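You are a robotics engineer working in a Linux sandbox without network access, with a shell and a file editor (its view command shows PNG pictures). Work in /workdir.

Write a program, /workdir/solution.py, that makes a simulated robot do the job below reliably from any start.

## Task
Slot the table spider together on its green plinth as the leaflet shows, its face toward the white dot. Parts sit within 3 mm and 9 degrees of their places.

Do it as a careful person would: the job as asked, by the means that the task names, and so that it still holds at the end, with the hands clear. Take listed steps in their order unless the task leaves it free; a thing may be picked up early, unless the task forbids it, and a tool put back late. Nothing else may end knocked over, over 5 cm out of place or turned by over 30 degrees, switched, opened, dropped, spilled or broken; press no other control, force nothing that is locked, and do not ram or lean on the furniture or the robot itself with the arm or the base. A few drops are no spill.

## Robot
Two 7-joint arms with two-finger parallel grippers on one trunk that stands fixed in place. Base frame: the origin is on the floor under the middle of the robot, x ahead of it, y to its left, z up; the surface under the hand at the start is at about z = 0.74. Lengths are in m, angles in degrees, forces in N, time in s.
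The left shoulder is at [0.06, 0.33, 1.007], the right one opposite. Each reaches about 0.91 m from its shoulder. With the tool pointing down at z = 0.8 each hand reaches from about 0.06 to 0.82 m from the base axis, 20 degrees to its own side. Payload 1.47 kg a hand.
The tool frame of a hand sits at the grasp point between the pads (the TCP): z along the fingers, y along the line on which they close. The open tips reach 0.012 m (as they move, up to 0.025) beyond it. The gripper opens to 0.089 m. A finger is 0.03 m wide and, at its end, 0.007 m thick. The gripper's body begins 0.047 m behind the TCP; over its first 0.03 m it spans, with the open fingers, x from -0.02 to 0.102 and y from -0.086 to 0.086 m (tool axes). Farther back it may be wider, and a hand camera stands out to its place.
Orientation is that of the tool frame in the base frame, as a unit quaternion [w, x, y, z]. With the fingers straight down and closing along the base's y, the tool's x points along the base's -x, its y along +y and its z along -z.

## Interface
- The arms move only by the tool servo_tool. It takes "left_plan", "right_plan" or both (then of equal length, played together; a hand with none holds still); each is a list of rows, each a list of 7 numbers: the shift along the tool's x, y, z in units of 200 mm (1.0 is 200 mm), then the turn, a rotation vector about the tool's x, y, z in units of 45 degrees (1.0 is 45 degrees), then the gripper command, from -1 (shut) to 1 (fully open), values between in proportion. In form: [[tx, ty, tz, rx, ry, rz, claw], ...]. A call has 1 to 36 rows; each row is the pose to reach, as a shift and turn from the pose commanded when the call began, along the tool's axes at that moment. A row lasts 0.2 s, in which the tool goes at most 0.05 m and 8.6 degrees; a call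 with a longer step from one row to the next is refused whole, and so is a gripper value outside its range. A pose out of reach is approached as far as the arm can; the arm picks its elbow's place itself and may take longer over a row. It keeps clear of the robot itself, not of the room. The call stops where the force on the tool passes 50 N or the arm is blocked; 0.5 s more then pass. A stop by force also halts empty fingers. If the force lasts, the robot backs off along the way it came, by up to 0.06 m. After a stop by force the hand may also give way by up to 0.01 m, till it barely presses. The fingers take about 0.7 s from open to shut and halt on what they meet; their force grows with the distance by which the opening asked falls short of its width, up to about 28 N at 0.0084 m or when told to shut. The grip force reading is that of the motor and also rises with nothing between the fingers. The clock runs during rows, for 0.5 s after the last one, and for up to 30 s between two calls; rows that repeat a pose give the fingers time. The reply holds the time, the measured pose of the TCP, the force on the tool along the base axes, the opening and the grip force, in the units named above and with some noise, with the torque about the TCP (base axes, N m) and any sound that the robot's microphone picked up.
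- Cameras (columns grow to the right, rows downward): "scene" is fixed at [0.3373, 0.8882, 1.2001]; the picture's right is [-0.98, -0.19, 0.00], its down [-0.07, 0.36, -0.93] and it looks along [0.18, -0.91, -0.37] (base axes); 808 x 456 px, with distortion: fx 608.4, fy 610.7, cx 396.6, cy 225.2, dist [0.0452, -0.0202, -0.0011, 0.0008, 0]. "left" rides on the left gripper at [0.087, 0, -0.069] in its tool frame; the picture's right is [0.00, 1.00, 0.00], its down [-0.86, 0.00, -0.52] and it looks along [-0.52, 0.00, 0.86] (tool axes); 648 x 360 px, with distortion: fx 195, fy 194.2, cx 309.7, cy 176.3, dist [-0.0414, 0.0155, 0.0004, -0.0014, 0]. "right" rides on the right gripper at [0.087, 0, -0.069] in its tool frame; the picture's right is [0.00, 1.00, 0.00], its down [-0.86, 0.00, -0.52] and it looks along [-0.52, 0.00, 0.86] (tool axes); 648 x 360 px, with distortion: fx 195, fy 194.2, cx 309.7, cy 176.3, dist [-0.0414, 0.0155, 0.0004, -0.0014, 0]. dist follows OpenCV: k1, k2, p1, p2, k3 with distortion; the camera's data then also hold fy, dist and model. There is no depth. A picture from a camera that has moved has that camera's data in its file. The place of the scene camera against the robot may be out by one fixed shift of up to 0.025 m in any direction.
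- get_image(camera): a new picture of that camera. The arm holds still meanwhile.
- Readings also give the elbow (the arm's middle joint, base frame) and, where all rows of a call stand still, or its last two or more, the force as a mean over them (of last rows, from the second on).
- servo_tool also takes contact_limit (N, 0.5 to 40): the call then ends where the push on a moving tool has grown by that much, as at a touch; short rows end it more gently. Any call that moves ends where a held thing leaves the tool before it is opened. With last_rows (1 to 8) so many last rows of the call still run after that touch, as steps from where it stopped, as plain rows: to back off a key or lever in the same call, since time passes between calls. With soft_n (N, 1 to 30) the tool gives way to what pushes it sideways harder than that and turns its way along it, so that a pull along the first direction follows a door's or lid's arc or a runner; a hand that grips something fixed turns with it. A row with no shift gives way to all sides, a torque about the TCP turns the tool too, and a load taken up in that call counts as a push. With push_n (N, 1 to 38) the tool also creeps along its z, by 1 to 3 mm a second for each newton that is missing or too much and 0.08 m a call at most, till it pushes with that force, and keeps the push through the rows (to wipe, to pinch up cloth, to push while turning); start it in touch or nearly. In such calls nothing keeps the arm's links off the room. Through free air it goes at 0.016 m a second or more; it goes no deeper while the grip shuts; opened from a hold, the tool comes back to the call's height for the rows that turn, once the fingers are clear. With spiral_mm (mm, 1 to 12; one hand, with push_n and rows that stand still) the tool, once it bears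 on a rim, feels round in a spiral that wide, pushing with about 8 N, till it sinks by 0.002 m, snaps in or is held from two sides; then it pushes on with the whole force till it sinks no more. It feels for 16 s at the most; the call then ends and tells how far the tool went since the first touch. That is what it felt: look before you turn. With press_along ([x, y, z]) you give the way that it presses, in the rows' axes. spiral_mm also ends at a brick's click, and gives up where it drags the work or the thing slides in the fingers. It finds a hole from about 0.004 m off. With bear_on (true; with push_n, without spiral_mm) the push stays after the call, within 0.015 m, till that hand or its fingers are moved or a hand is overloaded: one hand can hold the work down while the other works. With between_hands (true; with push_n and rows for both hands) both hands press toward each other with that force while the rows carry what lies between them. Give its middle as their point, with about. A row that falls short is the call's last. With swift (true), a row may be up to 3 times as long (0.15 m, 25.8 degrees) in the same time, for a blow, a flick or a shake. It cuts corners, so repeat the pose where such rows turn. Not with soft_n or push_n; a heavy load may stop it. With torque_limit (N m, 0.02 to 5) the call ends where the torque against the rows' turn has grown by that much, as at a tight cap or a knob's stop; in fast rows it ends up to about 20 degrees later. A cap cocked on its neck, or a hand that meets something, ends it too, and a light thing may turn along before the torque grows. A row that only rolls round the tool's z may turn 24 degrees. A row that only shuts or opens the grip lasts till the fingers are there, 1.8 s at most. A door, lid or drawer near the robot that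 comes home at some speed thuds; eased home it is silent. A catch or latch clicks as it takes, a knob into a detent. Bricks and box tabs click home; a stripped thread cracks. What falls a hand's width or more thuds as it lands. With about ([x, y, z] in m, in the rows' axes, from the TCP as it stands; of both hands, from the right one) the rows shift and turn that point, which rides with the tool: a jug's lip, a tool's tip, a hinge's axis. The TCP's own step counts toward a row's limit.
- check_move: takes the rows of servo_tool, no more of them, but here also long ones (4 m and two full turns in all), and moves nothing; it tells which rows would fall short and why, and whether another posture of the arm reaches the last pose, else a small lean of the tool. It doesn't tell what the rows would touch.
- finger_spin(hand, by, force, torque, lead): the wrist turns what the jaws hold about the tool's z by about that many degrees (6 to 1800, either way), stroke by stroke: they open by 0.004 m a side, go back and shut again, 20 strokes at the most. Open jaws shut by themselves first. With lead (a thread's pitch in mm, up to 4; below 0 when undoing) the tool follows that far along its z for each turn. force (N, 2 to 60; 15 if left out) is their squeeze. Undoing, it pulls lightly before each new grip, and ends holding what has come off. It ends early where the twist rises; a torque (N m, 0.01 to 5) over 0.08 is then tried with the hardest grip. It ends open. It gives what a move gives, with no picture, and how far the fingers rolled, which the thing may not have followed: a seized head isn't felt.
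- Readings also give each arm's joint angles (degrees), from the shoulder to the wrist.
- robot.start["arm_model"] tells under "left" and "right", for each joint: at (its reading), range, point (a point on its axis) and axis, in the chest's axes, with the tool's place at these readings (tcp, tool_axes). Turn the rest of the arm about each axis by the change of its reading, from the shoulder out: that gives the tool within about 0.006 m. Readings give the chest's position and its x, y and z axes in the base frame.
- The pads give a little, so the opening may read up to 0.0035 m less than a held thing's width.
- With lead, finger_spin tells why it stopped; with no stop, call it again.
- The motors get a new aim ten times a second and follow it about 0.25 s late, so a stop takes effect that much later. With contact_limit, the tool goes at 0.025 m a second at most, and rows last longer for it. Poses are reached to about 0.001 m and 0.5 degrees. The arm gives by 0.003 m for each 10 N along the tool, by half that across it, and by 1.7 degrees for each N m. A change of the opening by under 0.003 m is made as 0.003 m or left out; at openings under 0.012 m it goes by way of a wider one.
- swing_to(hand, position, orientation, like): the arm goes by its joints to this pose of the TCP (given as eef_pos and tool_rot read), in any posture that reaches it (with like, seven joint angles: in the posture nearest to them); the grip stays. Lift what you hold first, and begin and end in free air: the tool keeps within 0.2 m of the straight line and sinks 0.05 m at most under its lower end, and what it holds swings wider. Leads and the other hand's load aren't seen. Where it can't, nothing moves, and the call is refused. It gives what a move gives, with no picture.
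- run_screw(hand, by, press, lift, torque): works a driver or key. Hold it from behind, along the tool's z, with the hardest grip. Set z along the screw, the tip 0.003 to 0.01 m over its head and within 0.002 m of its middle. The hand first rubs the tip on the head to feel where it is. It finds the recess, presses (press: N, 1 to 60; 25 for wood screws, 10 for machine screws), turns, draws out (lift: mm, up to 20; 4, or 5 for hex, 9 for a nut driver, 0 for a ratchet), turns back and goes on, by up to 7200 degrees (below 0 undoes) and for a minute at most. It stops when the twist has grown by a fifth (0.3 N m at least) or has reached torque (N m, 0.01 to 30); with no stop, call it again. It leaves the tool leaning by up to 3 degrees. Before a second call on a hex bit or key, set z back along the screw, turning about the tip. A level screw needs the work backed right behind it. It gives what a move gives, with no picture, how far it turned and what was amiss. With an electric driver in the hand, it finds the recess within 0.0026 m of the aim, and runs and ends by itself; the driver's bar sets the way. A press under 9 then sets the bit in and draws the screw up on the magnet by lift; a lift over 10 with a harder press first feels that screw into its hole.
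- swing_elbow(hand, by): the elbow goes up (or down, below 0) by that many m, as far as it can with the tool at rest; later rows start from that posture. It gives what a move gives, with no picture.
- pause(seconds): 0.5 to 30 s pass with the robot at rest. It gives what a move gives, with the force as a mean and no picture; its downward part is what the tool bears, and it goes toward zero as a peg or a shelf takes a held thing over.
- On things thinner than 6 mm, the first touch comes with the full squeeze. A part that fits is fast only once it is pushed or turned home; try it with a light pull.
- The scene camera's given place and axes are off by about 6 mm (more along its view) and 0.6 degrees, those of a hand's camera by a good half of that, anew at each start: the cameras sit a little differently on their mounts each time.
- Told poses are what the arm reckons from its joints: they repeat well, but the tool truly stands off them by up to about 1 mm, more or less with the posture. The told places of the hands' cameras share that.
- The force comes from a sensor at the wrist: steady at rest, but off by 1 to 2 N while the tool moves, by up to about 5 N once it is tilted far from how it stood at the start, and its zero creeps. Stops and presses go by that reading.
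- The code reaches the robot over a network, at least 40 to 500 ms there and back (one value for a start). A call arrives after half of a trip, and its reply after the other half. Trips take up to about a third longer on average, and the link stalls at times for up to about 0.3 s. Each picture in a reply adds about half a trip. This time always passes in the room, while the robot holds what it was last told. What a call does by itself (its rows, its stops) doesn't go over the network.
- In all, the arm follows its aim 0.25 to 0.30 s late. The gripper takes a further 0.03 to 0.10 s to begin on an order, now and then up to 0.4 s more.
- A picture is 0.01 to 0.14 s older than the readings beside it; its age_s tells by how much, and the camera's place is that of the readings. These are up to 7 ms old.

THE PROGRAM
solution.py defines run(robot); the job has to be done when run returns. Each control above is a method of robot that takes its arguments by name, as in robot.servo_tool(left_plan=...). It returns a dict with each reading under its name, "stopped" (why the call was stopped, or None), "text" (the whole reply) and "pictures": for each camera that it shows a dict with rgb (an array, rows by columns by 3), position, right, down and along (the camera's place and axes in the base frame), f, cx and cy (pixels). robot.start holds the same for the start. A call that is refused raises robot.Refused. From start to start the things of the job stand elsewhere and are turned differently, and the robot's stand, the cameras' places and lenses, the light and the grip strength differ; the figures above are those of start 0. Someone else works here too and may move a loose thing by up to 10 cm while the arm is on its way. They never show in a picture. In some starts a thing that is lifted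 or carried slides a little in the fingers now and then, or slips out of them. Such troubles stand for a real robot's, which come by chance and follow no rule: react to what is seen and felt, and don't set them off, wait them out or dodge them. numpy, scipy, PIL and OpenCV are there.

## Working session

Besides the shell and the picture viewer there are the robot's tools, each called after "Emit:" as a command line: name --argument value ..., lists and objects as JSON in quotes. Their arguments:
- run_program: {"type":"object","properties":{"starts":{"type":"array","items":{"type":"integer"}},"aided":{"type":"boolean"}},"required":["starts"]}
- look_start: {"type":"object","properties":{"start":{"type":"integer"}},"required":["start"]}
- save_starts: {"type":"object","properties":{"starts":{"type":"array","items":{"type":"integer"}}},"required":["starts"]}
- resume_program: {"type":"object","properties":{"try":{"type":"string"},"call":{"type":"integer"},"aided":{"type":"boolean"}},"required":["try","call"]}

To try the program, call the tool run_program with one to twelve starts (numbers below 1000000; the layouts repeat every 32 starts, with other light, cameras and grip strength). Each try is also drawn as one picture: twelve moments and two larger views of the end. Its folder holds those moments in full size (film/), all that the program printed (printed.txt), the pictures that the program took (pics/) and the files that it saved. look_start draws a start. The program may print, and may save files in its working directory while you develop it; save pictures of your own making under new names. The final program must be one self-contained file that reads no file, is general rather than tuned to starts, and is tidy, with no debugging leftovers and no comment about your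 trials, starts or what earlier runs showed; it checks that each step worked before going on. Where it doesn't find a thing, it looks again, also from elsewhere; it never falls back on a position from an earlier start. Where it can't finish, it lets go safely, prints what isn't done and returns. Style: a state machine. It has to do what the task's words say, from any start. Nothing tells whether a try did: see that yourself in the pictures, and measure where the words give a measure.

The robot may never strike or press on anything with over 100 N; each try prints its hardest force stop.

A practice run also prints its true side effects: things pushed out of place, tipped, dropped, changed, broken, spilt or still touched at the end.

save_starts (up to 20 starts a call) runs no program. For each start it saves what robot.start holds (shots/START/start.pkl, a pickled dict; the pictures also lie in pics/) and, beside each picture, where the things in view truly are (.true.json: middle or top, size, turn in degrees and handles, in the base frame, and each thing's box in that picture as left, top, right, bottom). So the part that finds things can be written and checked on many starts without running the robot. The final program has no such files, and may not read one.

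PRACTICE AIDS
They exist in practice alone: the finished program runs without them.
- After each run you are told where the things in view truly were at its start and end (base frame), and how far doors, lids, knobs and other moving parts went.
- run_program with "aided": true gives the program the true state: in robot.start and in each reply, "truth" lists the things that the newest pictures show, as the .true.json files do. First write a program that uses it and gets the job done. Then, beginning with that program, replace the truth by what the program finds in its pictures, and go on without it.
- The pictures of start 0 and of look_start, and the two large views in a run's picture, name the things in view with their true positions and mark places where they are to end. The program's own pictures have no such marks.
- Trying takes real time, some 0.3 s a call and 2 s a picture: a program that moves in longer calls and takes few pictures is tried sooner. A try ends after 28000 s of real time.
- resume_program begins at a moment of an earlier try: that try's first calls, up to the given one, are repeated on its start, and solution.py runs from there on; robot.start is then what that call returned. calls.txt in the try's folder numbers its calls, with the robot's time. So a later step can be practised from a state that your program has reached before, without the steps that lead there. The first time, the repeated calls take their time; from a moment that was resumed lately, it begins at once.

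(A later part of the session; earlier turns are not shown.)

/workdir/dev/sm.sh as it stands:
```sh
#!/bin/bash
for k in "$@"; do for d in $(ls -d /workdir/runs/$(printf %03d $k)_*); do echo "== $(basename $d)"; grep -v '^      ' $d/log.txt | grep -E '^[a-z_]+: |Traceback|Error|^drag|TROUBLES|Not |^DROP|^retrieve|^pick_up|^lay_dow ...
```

Emit:
run_program --starts '[3,7]' --aided true

```text
start 3: the program ran to its end; ended at 13 s after 8 calls; force stops 0; side effects: none; picture: runs/018_start3/film.png
truly, at the start (base frame, m): web plinth middle [0.696, -0.053, 0.747], turned -92.0 degrees; spider spine middle [0.706, -0.325, 0.78], turned -91.0 degrees; spider face middle [0.531, -0.326, 0.771], turned -91.0 degrees; short leg pair middle [0.523, 0.271, 0.786], turned -87.0 degrees; long leg pair middle [0.66, 0.24, 0.799], turned -87.0 degrees; long leg pair middle [0.74, 0.244, 0.799], turned -87.0 degrees; short leg pair middle [0.593, 0.195, 0.786], turned -87.0 degrees; small body disc middle [0.53, -0.406, 0.765], turned -91.0 degrees; medium body disc middle [0.533, -0.241, 0.773], turned -91.0 degrees; large body disc middle [0.612, -0.318, 0.78], turned -91.0 degrees; medium body disc middle [0.61, -0.413, 0.773], turned -91.0 degrees; small body disc middle [0.613, -0.233, 0.765], turned -91.0 degrees; leg rack middle [0.64, 0.238, 0.746], turned -87.0 degrees
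truly, at the end (base frame, m): web plinth middle [0.696, -0.053, 0.747], turned -92.0 degrees; spider spine middle [0.706, -0.325, 0.78], turned -91.0 degrees; spider face middle [0.531, -0.326, 0.771], turned -91.0 degrees; short leg pair middle [0.523, 0.271, 0.786], turned -87.0 degrees; long leg pair middle [0.66, 0.24, 0.799], turned -87.0 degrees; long leg pair middle [0.74, 0.244, 0.799], turned -87.0 degrees; short leg pair middle [0.593, 0.195, 0.786], turned -87.0 degrees; small body disc middle [0.53, -0.406, 0.765], turned -91.0 degrees; medium body disc middle [0.533, -0.241, 0.773], turned -91.0 degrees; large body disc middle [0.612, -0.318, 0.78], turned -91.0 degrees; medium body disc middle [0.61, -0.413, 0.773], turned -91.0 degrees; small body disc middle [0.613, -0.233, 0.765], turned -91.0 degrees; leg rack middle [0.64, 0.238, 0.746], turned -87.0 degrees; disc rack middle [0.632, -0.323, 0.746], turned -91.0 degrees; purple baby t-shirt middle [0.943, 0.271, 0.776], its own corners (two of the hem, then the upper outer ends) [[0.907, 0.327, 0.746], [0.922, 0.287, 0.746], [0.893, 0.192, 0.749], [1.036, 0.308, 0.745]], the middle of its top edge [0.988, 0.191, 0.753], 25% lying open; spider leaflet middle [0.992, -0.111, 0.873], turned -70.0 degrees
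hand in hands]
                             ~~~~~~~~~~~~~~~~~~~~^^^^^^^^^^^^^
  File "solution.py", line 1709, in g
    if k=='get_image': s.truth=o.get('truth'); s.known.update({(t[0],round(t[1][0],2),round(t[1][1],2)):t for t in s.tr('')})
                                                                                                                   ~~~~^^^^
  File "solution.py", line 1713, in tr
    return [(t['name'],t['centre'],t['yaw'],t['tilt']) for t in s.truth or [] if any(n in t['name'] for n in names) and 'centre' in t]
                                   ~^^^^^^^
KeyError: 'yaw'

TROUBLES 0 seated 0

start 7: the program ran to its end; ended at 20 s after 9 calls; force stops 0; side effects: none; picture: runs/018_start7/film.png
truly, at the start (base frame, m): web plinth middle [0.657, 0.07, 0.747], turned -91.0 degrees; spider spine middle [0.702, -0.207, 0.78], turned -90.0 degrees; spider face middle [0.527, -0.21, 0.771], turned -90.0 degrees; short leg pair middle [0.523, 0.382, 0.786], turned -91.0 degrees; long leg pair middle [0.657, 0.34, 0.799], turned -91.0 degrees; long leg pair middle [0.737, 0.339, 0.799], turned -91.0 degrees; short leg pair middle [0.586, 0.301, 0.786], turned -91.0 degrees; small body disc middle [0.527, -0.29, 0.765], turned -90.0 degrees; medium body disc middle [0.528, -0.125, 0.773], turned -90.0 degrees; large body disc middle [0.607, -0.201, 0.78], turned -90.0 degrees; medium body disc middle [0.607, -0.296, 0.773], turned -90.0 degrees; small body disc middle [0.608, -0.116, 0.765], turned -90.0 degrees; disc rack middle [0.627, -0.206, 0.746], turned -90.0 degrees
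truly, at the end (base frame, m): web plinth middle [0.657, 0.07, 0.747], turned -91.0 degrees; spider spine middle [0.702, -0.207, 0.78], turned -90.0 degrees; spider face middle [0.527, -0.21, 0.771], turned -90.0 degrees; short leg pair middle [0.523, 0.382, 0.786], turned -91.0 degrees; long leg pair middle [0.657, 0.34, 0.799], turned -91.0 degrees; long leg pair middle [0.737, 0.339, 0.799], turned -91.0 degrees; short leg pair middle [0.586, 0.301, 0.786], turned -91.0 degrees; small body disc middle [0.527, -0.29, 0.765], turned -90.0 degrees; medium body disc middle [0.528, -0.125, 0.773], turned -90.0 degrees; large body disc middle [0.607, -0.201, 0.78], turned -90.0 degrees; medium body disc middle [0.607, -0.296, 0.773], turned -90.0 degrees; small body disc middle [0.608, -0.116, 0.765], turned -90.0 degrees; leg rack middle [0.637, 0.341, 0.746], turned -91.0 degrees; disc rack middle [0.627, -0.206, 0.746], turned -90.0 degrees; purple baby t-shirt middle [0.943, 0.371, 0.776], its own corners (two of the hem, then the upper outer ends) [[0.907, 0.426, 0.746], [0.922, 0.387, 0.746], [0.893, 0.292, 0.749], [1.036, 0.407, 0.745]], the middle of its top edge [0.988, 0.291, 0.753], 25% lying open; garment tub middle [0.955, 0.378, 0.782], turned 180.0 degrees
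hand in hands]
                             ~~~~~~~~~~~~~~~~~~~~^^^^^^^^^^^^^
  File "solution.py", line 1709, in g
    if k=='get_image': s.truth=o.get('truth'); s.known.update({(t[0],round(t[1][0],2),round(t[1][1],2)):t for t in s.tr('')})
                                                                                                                   ~~~~^^^^
  File "solution.py", line 1713, in tr
    return [(t['name'],t['centre'],t['yaw'],t['tilt']) for t in s.truth or [] if any(n in t['name'] for n in names) and 'centre' in t]
                                   ~^^^^^^^
KeyError: 'yaw'

TROUBLES 0 seated 0
```

```bash
cd /workdir; bash dev/sm.sh 18
```

```text
== 018_start3
Traceback (most recent call last):
KeyError: 'yaw'
TROUBLES 0 seated 0 cpu 4
== 018_start7
Traceback (most recent call last):
KeyError: 'yaw'
TROUBLES 0 seated 0 cpu 4
```

```bash
cd /workdir && ls && cat dev/dbg.py && cat fb.sh build.sh && cat dev/force.py && cat dev/sm.sh && wc -l src/*.py
```

```text
build.sh
dev
fb.sh
pics
runs
shots
solution.py
src
start0


# ======================= development wrapper =======================
import pickle,time,traceback,sys
np.set_printoptions(precision=2,suppress=True,linewidth=200)
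LOG=[]
JL=open('joints.txt','w'); _print=print; _LF=open('log.txt','w')
def print(*a,**k):
    k.pop('file',None); _print(*a,file=_LF,**k); _LF.flush()
def ps(T):
    e=Rotation.from_matrix(T[:3,:3]).as_euler('xyz',degrees=True); return f"[{T[0,3]*1000:.1f} {T[1,3]*1000:.1f} {T[2,3]*1000:.1f} | {e[0]:.1f} {e[1]:.1f} {e[2]:.1f}]"
class Spy:
    def __init__(s,r): s.r=r; s.start=r.start; s.Refused=r.Refused; s.last=r.start; s.truth=r.start.get('truth'); s.n=0; s.known={}
    def __getattr__(s,k):
        f=getattr(s.r,k)
        def g(**a):
            o=f(**a); s.n+=1
            if 'left_eef_pos' in o: s.last=o
            if o.get('stopped') or 'sound' in o.get('text','') or 'heard' in o.get('text',''):
                h='left' if 'left_plan' in a else 'right'
                print('      #',s.n,k,h,np.array(o[h+'_eef_pos'])*1000,o[h+'_force'],o[h+'_finger_gap'],(o.get('stopped') or '')[:110],[l for l in o['text'].split('\n') if 'sound' in l or 'heard' in l or 'since' in l])
            if k in('servo_tool','swing_to','swing_elbow'):
                JL.write(f"{s.n} {k} {[x for x in a if x!='hand']} L {o['left_joint angles']} {o['left_eef_pos']} R {o['right_joint angles']} {o['right_eef_pos']} {[l for l in o['text'].split(chr(10)) if not l.startswith(('left_','right_','clock','chest'))]}\n"); JL.flush()
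            if k=='get_image': s.truth=o.get('truth'); s.known.update({(t[0],round(t[1][0],2),round(t[1][1],2)):t for t in s.tr('')})
            return o
        return g
    def tr(s,*names):
        return [(t['name'],t['centre'],t['yaw'],t['tilt']) for t in s.truth or [] if any(n in t['name'] for n in names) and 'centre' in t]
_fit=fit
def fit(views,things,free,scene=(),reaches=(6,4,3,2,1.5)):
    before={t:t.pose for t in free}
    r=_fit(views,things,free,scene,reaches)
    who=sys._getframe(1).f_code.co_name
    ch=' '.join(f"{t.shape.name if t.shape else 'cam'}{ps(inv(before[t])@t.pose)}" for t in free if t.shape or len(free)<5 or t in JOB.arms.mount.values())
    low=' '.join(f"{t.shape.name[:5]}:{a:.2f}/{n}" for t,(a,n) in r.items() if a<0.7 or t in free)
    if (len(free)>1 or who not in('calibrate','look_together')) and not (who=='settle' and reaches[0]==5): print(f"      fit#{SPY.n} {who} {'+'.join(v.hand[0] for v in views)} {pooled(r):.2f} {low} {ch}")
    return r
_view=Arms.view
def view(self,hand,picture):
    v=_view(self,hand,picture)
    J=JOB.bench
    idx={t:i for i,t in enumerate(J.boards+J.parts)}
    LOG.append(dict(n=SPY.n,hand=hand,picture={k:x for k,x in picture.items()},mount=self.mount[hand].pose,tools=self.poses(),gaps=self.gaps(),truth=SPY.truth,
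        things=[(t.shape.name,t.pose,idx.get(t.bearer,t.bearer)) for t in J.boards+J.parts]))
    return v
Arms.view=view
def _wrap(name):
    f=getattr(Job,name)
    def g(self,*a):
        t0=time.process_time()
        print(f"{name} n={SPY.n} t={SPY.last['clock']}",self.part.shape.name if self.part and name!='choose' else '',(self.pull[0].shape.name,self.pull[1]) if name=='drag' else '',
              f"{self.plan.hand} cost {self.plan.cost:.1f}" if name=='pick' else '',
              (ps(self.part.pose),[t for t in SPY.known.values() if norm(np.subtract(t[1],apply(self.part.pose,self.part.shape.middle)))<0.012]) if name=='retrieve' else '',
              f"{self.pinch.hand} w{self.pinch.width*1000:.1f} play {self.pinch.play*1000:.0f} {ps(self.pinch.grasp)} tilt {tilt(self.part.pose@self.pinch.grasp):.0f} then {self.onward.__name__}" if name=='pick_up' else '',
              f"gap {self.arms.gaps()[self.pinch.hand]}" if name=='hand_over' else '')
        if name=='search': SPY.known={}
        return f(self,*a)
    g.__name__=name; setattr(Job,name,g)
for _n in STATES if 'STATES' in globals() else 'survey calibrate choose drag pick carry align seat release verify recover finish search retrieve pick_up hand_over lay_down put_back review'.split(): _wrap(_n)
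def run(robot):
    global SPY,JOB
    SPY=Spy(robot); JOB=Job(SPY)
    try: JOB.run()
    except Exception: print(traceback.format_exc()); _print(traceback.format_exc()[-600:])
    finally:
        for l in LOG: l['picture']['rgb']=cv2.imencode('.jpg',l['picture']['rgb'],[1,98,cv2.IMWRITE_JPEG_SAMPLING_FACTOR,cv2.IMWRITE_JPEG_SAMPLING_FACTOR_444])[1]
        pickle.dump(LOG,open('views.pkl','wb'))
        _print('TROUBLES',JOB.troubles,'seated',len(JOB.bench.seated))
        print('TROUBLES',JOB.troubles,'seated',len(JOB.bench.seated),'cpu',round(time.process_time()),'mounts',[ps(m.pose) for m in JOB.arms.mount.values()])
#!/bin/sh
cd /workdir; ./build.sh; echo "RATE=$1; SEED=${2:-0}; MOST_TROUBLES=${3:-16}" >> solution.py; cat dev/force.py >> solution.py
#!/bin/sh
cd /workdir; if [ "$1" = final ]; then cat src/p*.py > solution.py; else cat src/p*.py dev/dbg.py > solution.py; fi; python3 -c "import ast;ast.parse(open('solution.py').read())"; wc -l solution.py

# ---- practice only: open the fingers on the way, to rehearse the recovery
import random
_carry=Job.carry; _DONE=set()
def carry(self):
    k=len(self.bench.seated); arms=self.arms
    rng=random.Random(int(SPY.start['left_eef_pos'][0]*1e4)*100+k+SEED*7919+int(SPY.start['pictures']['scene']['cx']*1000))
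    if k in _DONE or rng.random()>RATE: return _carry(self)
    _DONE.add(k); hand,part=self.plan.hand,self.part
    height=carrying_height(part.shape); a=arms.aim[hand]; u=rng.random()
    if u<0.4: arms.go(hand,moved(a,UP*(height-a[2,3])*u/0.4))
    else:
        goal=within_reach(hand,lifted(self.over_seat(0),height)); f=min((u-0.4)/0.55,1)
        c=(1-f)*coordinates(hand,lifted(a,height),arms.joints(hand)[6]+180)+f*coordinates(hand,goal)
        arms.travel(hand,within_reach(hand,tool_pose(c[:3],*c[3:])),height)
    print('DROP',k,part.shape.name,round(u,2),part.place(arms.poses())[:3,3])
    arms.opening[hand]=0.012; arms.move(hand,moved(arms.aim[hand],(rng.gauss(0,.006),rng.gauss(0,.006),0.012))@turn('x',rng.gauss(0,2)),step=0.005); arms.grip(hand,0)
    raise Trouble('forced drop')
Job.carry=carry
#!/bin/bash
for k in "$@"; do for d in $(ls -d /workdir/runs/$(printf %03d $k)_*); do echo "== $(basename $d)"; grep -v '^      ' $d/log.txt | grep -E '^[a-z_]+: |Traceback|Error|^drag|TROUBLES|Not |^DROP|^retrieve|^pick_up|^lay_down' | grep -v 'forced drop' | sed 's/; the commanded pose.*//; s/ t=[0-9.]*//; s/  */ /g; s/ mounts.*//' | cut -c1-190; done; done
   70 src/p1_geometry.py
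  191 src/p2_shapes.py
  270 src/p3_vision.py
  128 src/p3b_loose.py
  196 src/p4_arms.py
  221 src/p5_plan.py
  119 src/p6_bench.py
  490 src/p7_job.py
 1685 total
```

```bash
cd /workdir && cat src/p1_geometry.py src/p2_shapes.py src/p4_arms.py
```

```text
from dataclasses import dataclass
from itertools import product

import cv2
import numpy as np
from scipy.ndimage import gaussian_filter
from scipy.spatial.transform import Rotation

# ---------------------------------------------------------------------------------------------
# Poses: 4 x 4 matrices, lengths in m, angles in degrees
# ---------------------------------------------------------------------------------------------
MM = 0.001
UP = np.array([0.0, 0.0, 1.0])
inv = np.linalg.inv
norm = np.linalg.norm


def frame(position=(0, 0, 0), axes=np.eye(3)):
    pose = np.eye(4)
    pose[:3, :3], pose[:3, 3] = axes, position
    return pose


def shift(x=0.0, y=0.0, z=0.0):
    return frame((x, y, z))


def turn(axis, angle):
    return frame(axes=Rotation.from_euler(axis, angle, degrees=True).as_matrix())


def from_step(step):
    """The pose of a shift and a rotation vector."""
    return frame(step[:3], Rotation.from_rotvec(step[3:], degrees=True).as_matrix())


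def to_step(pose):
    return np.r_[pose[:3, 3], Rotation.from_matrix(pose[:3, :3]).as_rotvec(degrees=True)]


def tidy(pose):
    """The nearest true rotation, with the same position."""
    return frame(pose[:3, 3], Rotation.from_matrix(pose[:3, :3]).as_matrix())


def apply(pose, points):
    return np.asarray(points) @ pose[:3, :3].T + pose[:3, 3]


def moved(pose, by):
    """The pose shifted along the base axes."""
    return frame(by) @ pose


def heading(vector):
    return float(np.degrees(np.arctan2(vector[1], vector[0])))


def wrap(angle):
    return (angle + 180.0) % 360.0 - 180.0


def unit(vectors):
    return vectors / np.maximum(norm(vectors, axis=-1, keepdims=True), 1e-12)


def levelled(pose):
    return frame(pose[:3, 3]) @ turn("z", heading(pose[:3, 0]))


# ---------------------------------------------------------------------------------------------
# The kit. A plate lies in its own x-z plane with its foot at z = 0; outlines are in mm.
# A board's frame is in the middle of its top. The plinth's x runs from the dot to the tail.
# ---------------------------------------------------------------------------------------------
THICK = 4.0 * MM
TABLE_Z = 0.74
TAB_DEPTH = 8.0 * MM
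RACK_DEPTH = 9.0 * MM
NOTCH_FLOOR = 52.0 * MM       # above the plinth
SPINE_TOP = 64.0 * MM
FLIPS = (np.eye(4), turn("z", 180))
DARK_COLOURS = ("black", "purple")
DARK, BRIGHT, EITHER, PALE_LINE, DARK_LINE, COLOURED = range(6)    # how an edge looks, from the inside out


def arc(x, z, rx, rz, start, end):
    angles = np.radians(np.linspace(start, end, int(abs(end - start) / 6) + 2))
    return list(zip(x + rx * np.cos(angles), z + rz * np.sin(angles)))


def mirrored(right_half):
    return right_half + [(-x, z) for x, z in reversed(right_half)]


def slot_side(foot, top):
    return [(2.2, top), (2.2, foot + 3), (3.7, foot)]


def disc_outline(rx, rz, height, slot):
    middle = height - rz
    start = -np.degrees(np.arcsin(min(middle / rz, np.cos(4.0 / rx))))
    return [mirrored(slot_side(0, slot) + arc(0, middle, rx, rz, start, 89))]


def legs_outline(foot, ankle, knee, hip):
    """Each joint is given by the point of the inner and of the outer edge."""
    inner, outer = zip(hip, knee, ankle, foot)
    angle = [np.degrees(np.arctan2(z - 59, x)) for x, z in hip]
    return [mirrored(slot_side(41.4, 51) + arc(0, 59, 18, 18, -77, angle[0]) + list(inner[1:])
                     + list(outer[:0:-1]) + arc(0, 59, 18, 18, angle[1], 89))]


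def spine_outline():
    side = [(50, 8), (50, 16), (30, 27), (30, 47), (100, 47), (102.5, 49.5), (102.5, 69.5), (100, 72)]
    for x in (90, 70, 50, 30, 10):
        side += [(x + 3.7, 72), (x + 2.2, 69), (x + 2.2, 60), (x - 2.2, 60), (x - 2.2, 69), (x - 3.7, 72)]
    tabs = [(-41, 8), (-41, 1), (-40, 0), (-24, 0), (-23, 1), (-23, 8),
            (10, 8), (10, 1), (11, 0), (40.6, 0), (41.6, 1), (41.6, 8)]
    return [tabs + mirrored(side), arc(0, 28, 9, 9, 360, 6)]


def along_lines(starts, ends, spacing):
    """Evenly spaced points on line segments, and the segments' directions."""
    lengths = norm(ends - starts, axis=1)
    edges = np.r_[0, np.cumsum(lengths)]
    at = np.arange(spacing / 2, edges[-1], spacing)
    index = np.searchsorted(edges, at, side="right") - 1
    directions = unit(ends - starts)[index]
    return starts[index] + directions * (at - edges[index])[:, None], directions


def clip_to_box(origins, rays, low, high):
    """The stretch of each ray, between 0 and 1, that lies in a box."""
    rays = np.where(np.abs(rays) < 1e-9, 1e-9, rays)
    a, b = (low - origins) / rays, (high - origins) / rays
    return np.maximum(np.minimum(a, b).max(1), 0), np.minimum(np.maximum(a, b).min(1), 1)


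class Plate:
    """A flat part with dark cut edges."""
    CELL = 0.25 * MM

    def __init__(self, name, loops, colour, grip_height, mouth=0.0, slot_top=0.0):
        self.name, self.colour = name, colour
        self.grip_height, self.mouth, self.slot_top = grip_height * MM, mouth * MM, slot_top * MM
        self.loops = [np.array(loop, float) * MM for loop in loops]
        flat, ways = zip(*(along_lines(c, np.roll(c, -1, 0), 1.5 * MM) for c in self.loops))
        self.points = np.insert(np.vstack(flat), 1, 0, axis=1)
        self.ways = np.insert(np.vstack(ways), 1, 0, axis=1)
        self.normals = self.ways[:, ::-1] * (1, 0, -1)
        self.height = self.loops[0][:, 1].max()
        self.half_width = self.loops[0][:, 0].max()
        self.low = np.array([-self.half_width, -THICK / 2, 0]) - 2 * MM
        self.high = np.array([self.half_width, THICK / 2, self.height]) + 2 * MM
        mask = np.zeros(np.ceil((self.high - self.low)[[2, 0]] / self.CELL).astype(int) + 1, np.uint8)
        cv2.fillPoly(mask, [np.round((c - self.low[[0, 2]]) / self.CELL).astype(np.int32) for c in self.loops], 1)
        self.depth = (cv2.distanceTransform(mask, cv2.DIST_L2, 3)
                      - cv2.distanceTransform(1 - mask, cv2.DIST_L2, 3)) * self.CELL
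        rows, columns = np.nonzero(self.depth[::8, ::8] > 2 * MM)
        self.inside = np.c_[columns, 0 * rows, rows] * 8 * self.CELL + self.low * (1, 0, 1)
        self.middle = np.array([0, 0, self.height / 2])
        self.round = self.half_width < 0.6 * self.height

    def edges(self, eye, focal):
        """Points, directions, outward directions and looks of the edges that face the eye."""
        sight = eye - self.points
        facing = (sight * self.normals).sum(1) > 0
        across = np.array([0, 1.0 if eye[1] > 0 else -1.0, 0])
        half = across * THICK / 2
        sideways = np.broadcast_to(across, self.points.shape)
        width = THICK * focal * np.abs(unit(np.cross(sight, self.ways))[:, 1]) / norm(sight, axis=1)
        if abs(eye[1]) < 2 * THICK:
            sets = [(facing, half, sideways, DARK), (facing, -half, -sideways, DARK)]
        elif self.colour in DARK_COLOURS:
            sets = [(~facing, half, self.normals, DARK), (facing, -half, self.normals, DARK)]
        else:
            wide, slim = facing & (width > 2.5), facing & (width < 1.0)
            sets = [(~facing, half, self.normals, EITHER), (slim, 0 * half, self.normals, EITHER),
                    (facing & ~wide & ~slim, 0 * half, self.normals, DARK_LINE),
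                    (wide, half, self.normals, BRIGHT), (wide, -half, self.normals, DARK)]
        parts = [(self.points[m] + at, self.ways[m], out[m], np.full(m.sum(), look)) for m, at, out, look in sets]
        return [np.concatenate(column) for column in zip(*parts)]

    def hides(self, points, eye, margin):
        """Which points the plate, grown by the margin, covers from the eye."""
        rays = eye - points
        slab = np.array([0, 2 * MM - margin, 0])
        start, end = clip_to_box(points, rays, self.low + slab, self.high - slab)
        hidden = np.zeros(len(points), bool)
        near = start < end
        at = start[near, None] + (end - start)[near, None] * np.linspace(0, 1, 40)
        cells = ((points[near, None] + at[..., None] * rays[near, None] - self.low) / self.CELL).astype(int)
        hidden[near] = (self.depth[cells[..., 2], cells[..., 0]] > -margin).any(1)
        return hidden


class Board:
    """A rack or the plinth; slots lists each plate that it holds with that plate's place."""

    def __init__(self, name, size, colour, slots=(), lines=()):
        self.name, self.colour = name, colour
        self.half, self.thick = np.array(size[:2]) * MM / 2, size[2] * MM
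        self.slots = [(plate, shift(x * MM, y * MM, -RACK_DEPTH)) for plate, x, y in slots]
        self.corners = np.array([(1, 1, 0), (-1, 1, 0), (-1, -1, 0), (1, -1, 0)]) * np.r_[self.half, 0]
        points, ways = along_lines(self.corners, np.roll(self.corners, -1, 0), 4 * MM)
        straight = (np.abs(points[:, :2]) < self.half - 6 * MM).any(1)
        self.points, self.ways = points[straight], ways[straight]
        self.lines = along_lines(*np.transpose(lines, (1, 0, 2)) * MM, 4 * MM) if len(lines) else None

    def edges(self, eye, focal):
        normals = np.cross(self.ways, UP)
        sight = eye - self.points
        width = self.thick * focal * (sight * normals).sum(1) / (sight ** 2).sum(1)
        clear = (width > 2) | (width < 0.3)
        parts = [(self.points[clear], self.ways[clear], normals[clear], np.where(width > 2, BRIGHT, COLOURED)[clear])]
        if self.lines:
            points, ways = self.lines
            parts.append((points, ways, np.cross(ways, UP), np.full(len(points), PALE_LINE)))
        return [np.concatenate(column) for column in zip(*parts)]

    def beyond(self, points):
        """How far outside the board's rim each point lies, seen from above."""
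        return (np.abs(points[..., :2]) - self.half).max(-1)

    def hides(self, points, eye, margin):
        start, end = clip_to_box(points, eye - points, np.r_[-self.half, -self.thick], np.r_[self.half, 2 * margin])
        return start < end


def web_lines():
    def polar(radius, angle):
        return radius * np.cos(np.radians(angle)), radius * np.sin(np.radians(angle)), 0

    lines = []
    for angle in range(0, 360, 30):
        spans = ((55, 71), (77, 86)) if angle % 180 == 0 else ((16, 27), (33, 49), (55, 71), (77, 93))
        lines += [(polar(a, angle), polar(b, angle)) for a, b in spans]
    return lines


SPINE = Plate("spine", spine_outline(), "wood", 52)
SMALL = Plate("small disc", disc_outline(21, 21, 41, 13), "yellow", 28, 0, 13)
MEDIUM = Plate("medium disc", disc_outline(30, 30, 59, 16.5), "orange", 40, 0, 16.5)
LARGE = Plate("large disc", disc_outline(37, 37, 73, 18.5), "purple", 55, 0, 18.5)
FACE = Plate("face", disc_outline(25, 27.5, 54, 10.5), "grey", 36, 0, 10.5)
SHORT = Plate("short leg pair", legs_outline([(58, 0), (66, 0)], [(49.3, 47.5), (56.7, 50.5)],
                                             [(31, 74.5), (32.5, 85)], [(17.6, 62.8), (13.2, 71.2)]), "black", 65, 41.4, 51)
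LONG = Plate("long leg pair", legs_outline([(92, 0), (100, 0)], [(78.3, 61.5), (85.7, 64.5)],
                                           [(49.5, 100), (50, 111)], [(17, 64.9), (12, 72.4)]), "black", 65, 41.4, 51)
PLINTH = Board("plinth", (220, 220, 12), "green", lines=web_lines())
DISC_RACK = Board("disc rack", (260, 290, 13), "wood", [(SPINE, 0, 75), (LARGE, -5, -20), (FACE, 5, -100),
                                                    (MEDIUM, -80, -100), (MEDIUM, 90, -20),
                                                    (SMALL, -90, -20), (SMALL, 85, -100)])
LEG_RACK = Board("leg rack", (260, 290, 13), "wood", [(SHORT, 40, -50), (SHORT, -40, -115), (LONG, 0, 20), (LONG, 0, 100)])
DOT = np.array([-97.0, 0, 2.0]) * MM

# The leaflet's steps after the spine: each part and its notch along the plinth's x.
LEAFLET = [(SMALL, 90), (MEDIUM, 70), (LARGE, 50), (MEDIUM, 30), (SMALL, 10),
           (SHORT, -10), (LONG, -30), (LONG, -50), (SHORT, -70), (FACE, -90)]


# ---------------------------------------------------------------------------------------------
# Moving
# ---------------------------------------------------------------------------------------------
HANDS = ("left", "right")
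SIDE = {"left": 1.0, "right": -1.0}
OTHER = {"left": "right", "right": "left"}
SHOULDER = {hand: np.array([0.06, 0.33 * SIDE[hand], 1.007]) for hand in HANDS}
WRIST = np.array([0, 0, -0.247])      # in the tool frame
LONGEST_STRETCH = 0.638
FULL_GAP = 0.0888
POINTING_DOWN = frame(axes=np.diag([-1.0, 1.0, -1.0]))
HAND_BALLS = np.array([(0, 0, 0.005, 0.025), (0, 0.025, -0.045, 0.035), (0, -0.025, -0.045, 0.035), (0, 0.02, -0.09, 0.045),
                       (0, -0.02, -0.09, 0.045), (0, 0, -0.14, 0.06), (0, 0, -0.2, 0.06), (0, 0, -0.27, 0.06),
                       (0.087, 0, -0.069, 0.028), (0.06, 0, -0.105, 0.028)])


class Trouble(Exception):
    """A step did not work out."""


def tool_pose(position, yaw, lean=0.0, roll=0.0):
    """Fingers down and the camera looking toward yaw; a lean lays the hand over that way."""
    return frame(position) @ turn("z", yaw) @ turn("y", lean) @ turn("x", roll) @ POINTING_DOWN


TALLEST = TABLE_Z + 0.125             # the top of anything on the boards
EMPTY_HEIGHT = TALLEST + 0.045        # the height of the TCP at which an empty hand clears everything
REST = {hand: tool_pose((0.40, 0.37 * SIDE[hand], 1.0), 45 * SIDE[hand]) for hand in HANDS}
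REST_JOINTS = [-6, -26, 0, 137, 0, 69, -142]


def stretch(hand, pose):
    """How far the arm has to stretch from the shoulder to its wrist joint."""
    wrist = apply(pose, WRIST) - SHOULDER[hand]
    axial = wrist @ pose[:3, 2]
    return np.hypot(axial, norm(wrist - axial * pose[:3, 2]) - 0.076)


def winding(hand, pose, near=180.0):
    """How far the last joint is turned, from 0 at one of its stops to 360 at the other."""
    return near + wrap(SIDE[hand] * (heading(-pose[:3, 0]) - heading(apply(pose, WRIST) - SHOULDER[hand])) - near)


def reaches(hand, pose):
    return stretch(hand, pose) <= LONGEST_STRETCH and 18 < winding(hand, pose) < 335


def within_reach(hand, pose):
    """The pose, drawn toward the shoulder as far as is needed."""
    for _ in range(150):
        if stretch(hand, pose) <= LONGEST_STRETCH:
            break
        pose = moved(pose, 2 * MM * unit((SHOULDER[hand] - apply(pose, WRIST)) * (1, 1, 0)))
    return pose


def coordinates(hand, pose, near=180.0):
    """The arguments of tool_pose, with the yaw counted so that no path crosses the wrist's stop."""
    _, lean, roll = Rotation.from_matrix((pose @ POINTING_DOWN)[:3, :3]).as_euler("ZYX", degrees=True)
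    yaw = heading(apply(pose, WRIST) - SHOULDER[hand]) + SIDE[hand] * winding(hand, pose, near)
    return np.r_[pose[:3, 3], yaw, lean, roll]


def arm_balls(hand, pose):
    """Balls (middle and radius) that cover the hand and the forearm."""
    wrist = apply(pose, WRIST)
    back = unit(SHOULDER[hand] + 0.1 * UP - wrist)
    forearm = [(*(wrist + back * length), 0.09) for length in (0.08, 0.15, 0.22, 0.29, 0.36)]
    return np.vstack([np.c_[apply(pose, HAND_BALLS[:, :3]), HAND_BALLS[:, 3]], forearm])


def clearance(balls, others):
    return (norm(balls[:, None, :3] - others[:, :3], axis=2) - balls[:, 3:] - others[:, 3]).min()


class Arms:
    """Both arms: keeps the commanded poses, the newest readings and the cameras' offsets."""

    def __init__(self, robot):
        self.robot, self.reading = robot, robot.start
        self.aim = self.poses()
        self.opening = self.gaps()
        self.mount = {hand: Thing(None, np.eye(4)) for hand in HANDS}

    def pose(self, hand):
        quaternion = np.roll(self.reading[f"{hand}_tool_rot"], -1)
        return frame(self.reading[f"{hand}_eef_pos"], Rotation.from_quat(quaternion).as_matrix())

    def poses(self):
        return {hand: self.pose(hand) for hand in HANDS}

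    def gaps(self):
        return {hand: self.reading[f"{hand}_finger_gap"] for hand in HANDS}

    def joints(self, hand):
        return self.reading[f"{hand}_joint angles"]

    def view(self, hand, picture):
        return View(picture, hand, self.mount[hand], self.poses(), self.gaps())

    def look(self, *hands):
        views = [self.view(hand, self.robot.get_image(camera=hand)["pictures"][hand]) for hand in hands]
        for view in views:
            view.tools.update({other.hand: other.tools[other.hand] for other in views})
        return views

    def play(self, hand, poses, **options):
        """Run one row for each pose. Returns why the call was stopped, or None."""
        start, claw = self.aim[hand], np.clip(2 * self.opening[hand] / FULL_GAP - 1, -1, 1)
        rows = [[*(to_step(inv(start) @ pose) / np.repeat([0.2, 45.0], 3)).tolist(), float(claw)] for pose in poses]
        self.reading = self.robot.servo_tool(**{f"{hand}_plan": rows}, **options)
        stopped, reached = self.reading["stopped"], self.pose(hand)
        self.aim[hand] = tidy(poses[-1])
        miss = to_step(inv(poses[-1]) @ reached)
        if stopped or norm(miss[:3]) > 2.5 * MM or norm(miss[3:]) > 1:
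            self.aim[hand] = reached
        if norm(miss[:3]) > 6 * MM or norm(miss[3:]) > 3:
            return stopped or "it fell short"
        return stopped

    def move(self, hand, *goals, step=0.035, settle=1, **options):
        """Go straight from goal to goal, at most step a row. Returns why it stopped, or None."""
        poses, last = [], self.aim[hand]
        for goal in goals:
            change = to_step(inv(last) @ goal)
            count = int(max(norm(change[:3]) / step, norm(change[3:]) / 8.0) + 0.999)
            poses += [last @ from_step(change * (i + 1) / count) for i in range(count)]
            last = goal
        poses += [last] * (settle or not poses)
        for i in range(0, len(poses), 36):
            stopped = self.play(hand, poses[i:i + 36], **options)
            if stopped:
                return stopped
        return None

    def go(self, hand, *goals, **options):
        """A move through free air, which has to arrive."""
        stopped = self.move(hand, *goals, **options)
        if stopped and not self.reading["stopped"] and norm((goals[-1] - self.aim[hand])[:3, 3]) < 0.015:
            stopped = self.move(hand, goals[-1], **options)
        if stopped:
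            raise Trouble(f"the {hand} hand did not arrive: {stopped}")

    def feel(self, hand, goal, limit, step=0.004):
        """A slow move that ends at a touch. Returns how far short of the goal it ended."""
        stopped = self.move(hand, goal, step=step, settle=0, contact_limit=limit)
        return norm((goal - self.aim[hand])[:3, 3]) if stopped else 0.0

    def travel(self, hand, goal, height=EMPTY_HEIGHT):
        """Rise till the TCP is at least at this height, cross over and come down on the goal."""
        start = coordinates(hand, self.aim[hand], self.joints(hand)[6] + 180)
        end = coordinates(hand, goal)
        start[2], end[2] = max(start[2], height), max(end[2], height)
        count = int(max(norm((end - start)[:3]) / 0.034, norm((end - start)[3:]) / 7.5)) + 2
        path = [within_reach(hand, tool_pose(c[:3], *c[3:])) for c in np.linspace(start, end, count)]
        self.go(hand, *path, goal)

    def rest(self, hand):
        """Go out of the way, and set the elbow back on top, far from the shoulder's stops."""
        if abs(self.joints(hand)[0]) > 165:
            self.reading = self.robot.swing_elbow(hand=hand, by=-0.08)
        if np.abs(self.aim[hand] - REST[hand]).max() > 0.02:
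            self.travel(hand, REST[hand])
        if abs(self.joints(hand)[2]) > 10:
            quaternion = np.roll(Rotation.from_matrix(REST[hand][:3, :3]).as_quat(), 1)
            self.reading = self.robot.swing_to(hand=hand, position=REST[hand][:3, 3].tolist(),
                                               orientation=quaternion.tolist(), like=REST_JOINTS)
            self.aim[hand] = self.pose(hand)

    def take_turn(self, hand):
        """Clear the way for this hand, and undo a twisted posture of its arm."""
        self.rest(OTHER[hand])
        if abs(self.joints(hand)[2]) > 40:
            self.rest(hand)

    def grip(self, hand, opening):
        self.opening[hand] = opening
        self.play(hand, [self.aim[hand]] * 3)

    def holds(self, hand, width):
        """Whether the fingers have halted on something of this width; the pads give a little."""
        return max(width - 4 * MM, 2 * MM) < self.gaps()[hand] < width + 2 * MM

    def grab(self, hand, width):
        self.grip(hand, 0.0)
        return self.holds(hand, width)

    def withdraw(self, hand):
        """Let go of whatever is between the fingers, back out and go to rest."""
        if self.opening[hand] == 0 and self.gaps()[hand] > 1 * MM:
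            self.grip(hand, self.gaps()[hand] + (4 if self.holds(hand, THICK) else 10) * MM)
        if self.aim[hand][2, 3] < EMPTY_HEIGHT or self.opening[hand] > 0:
            self.move(hand, self.aim[hand] @ shift(z=-0.035 * (np.abs(self.aim[hand] - REST[hand]).max() > 0.02)), step=0.012)
        self.rest(hand)
```

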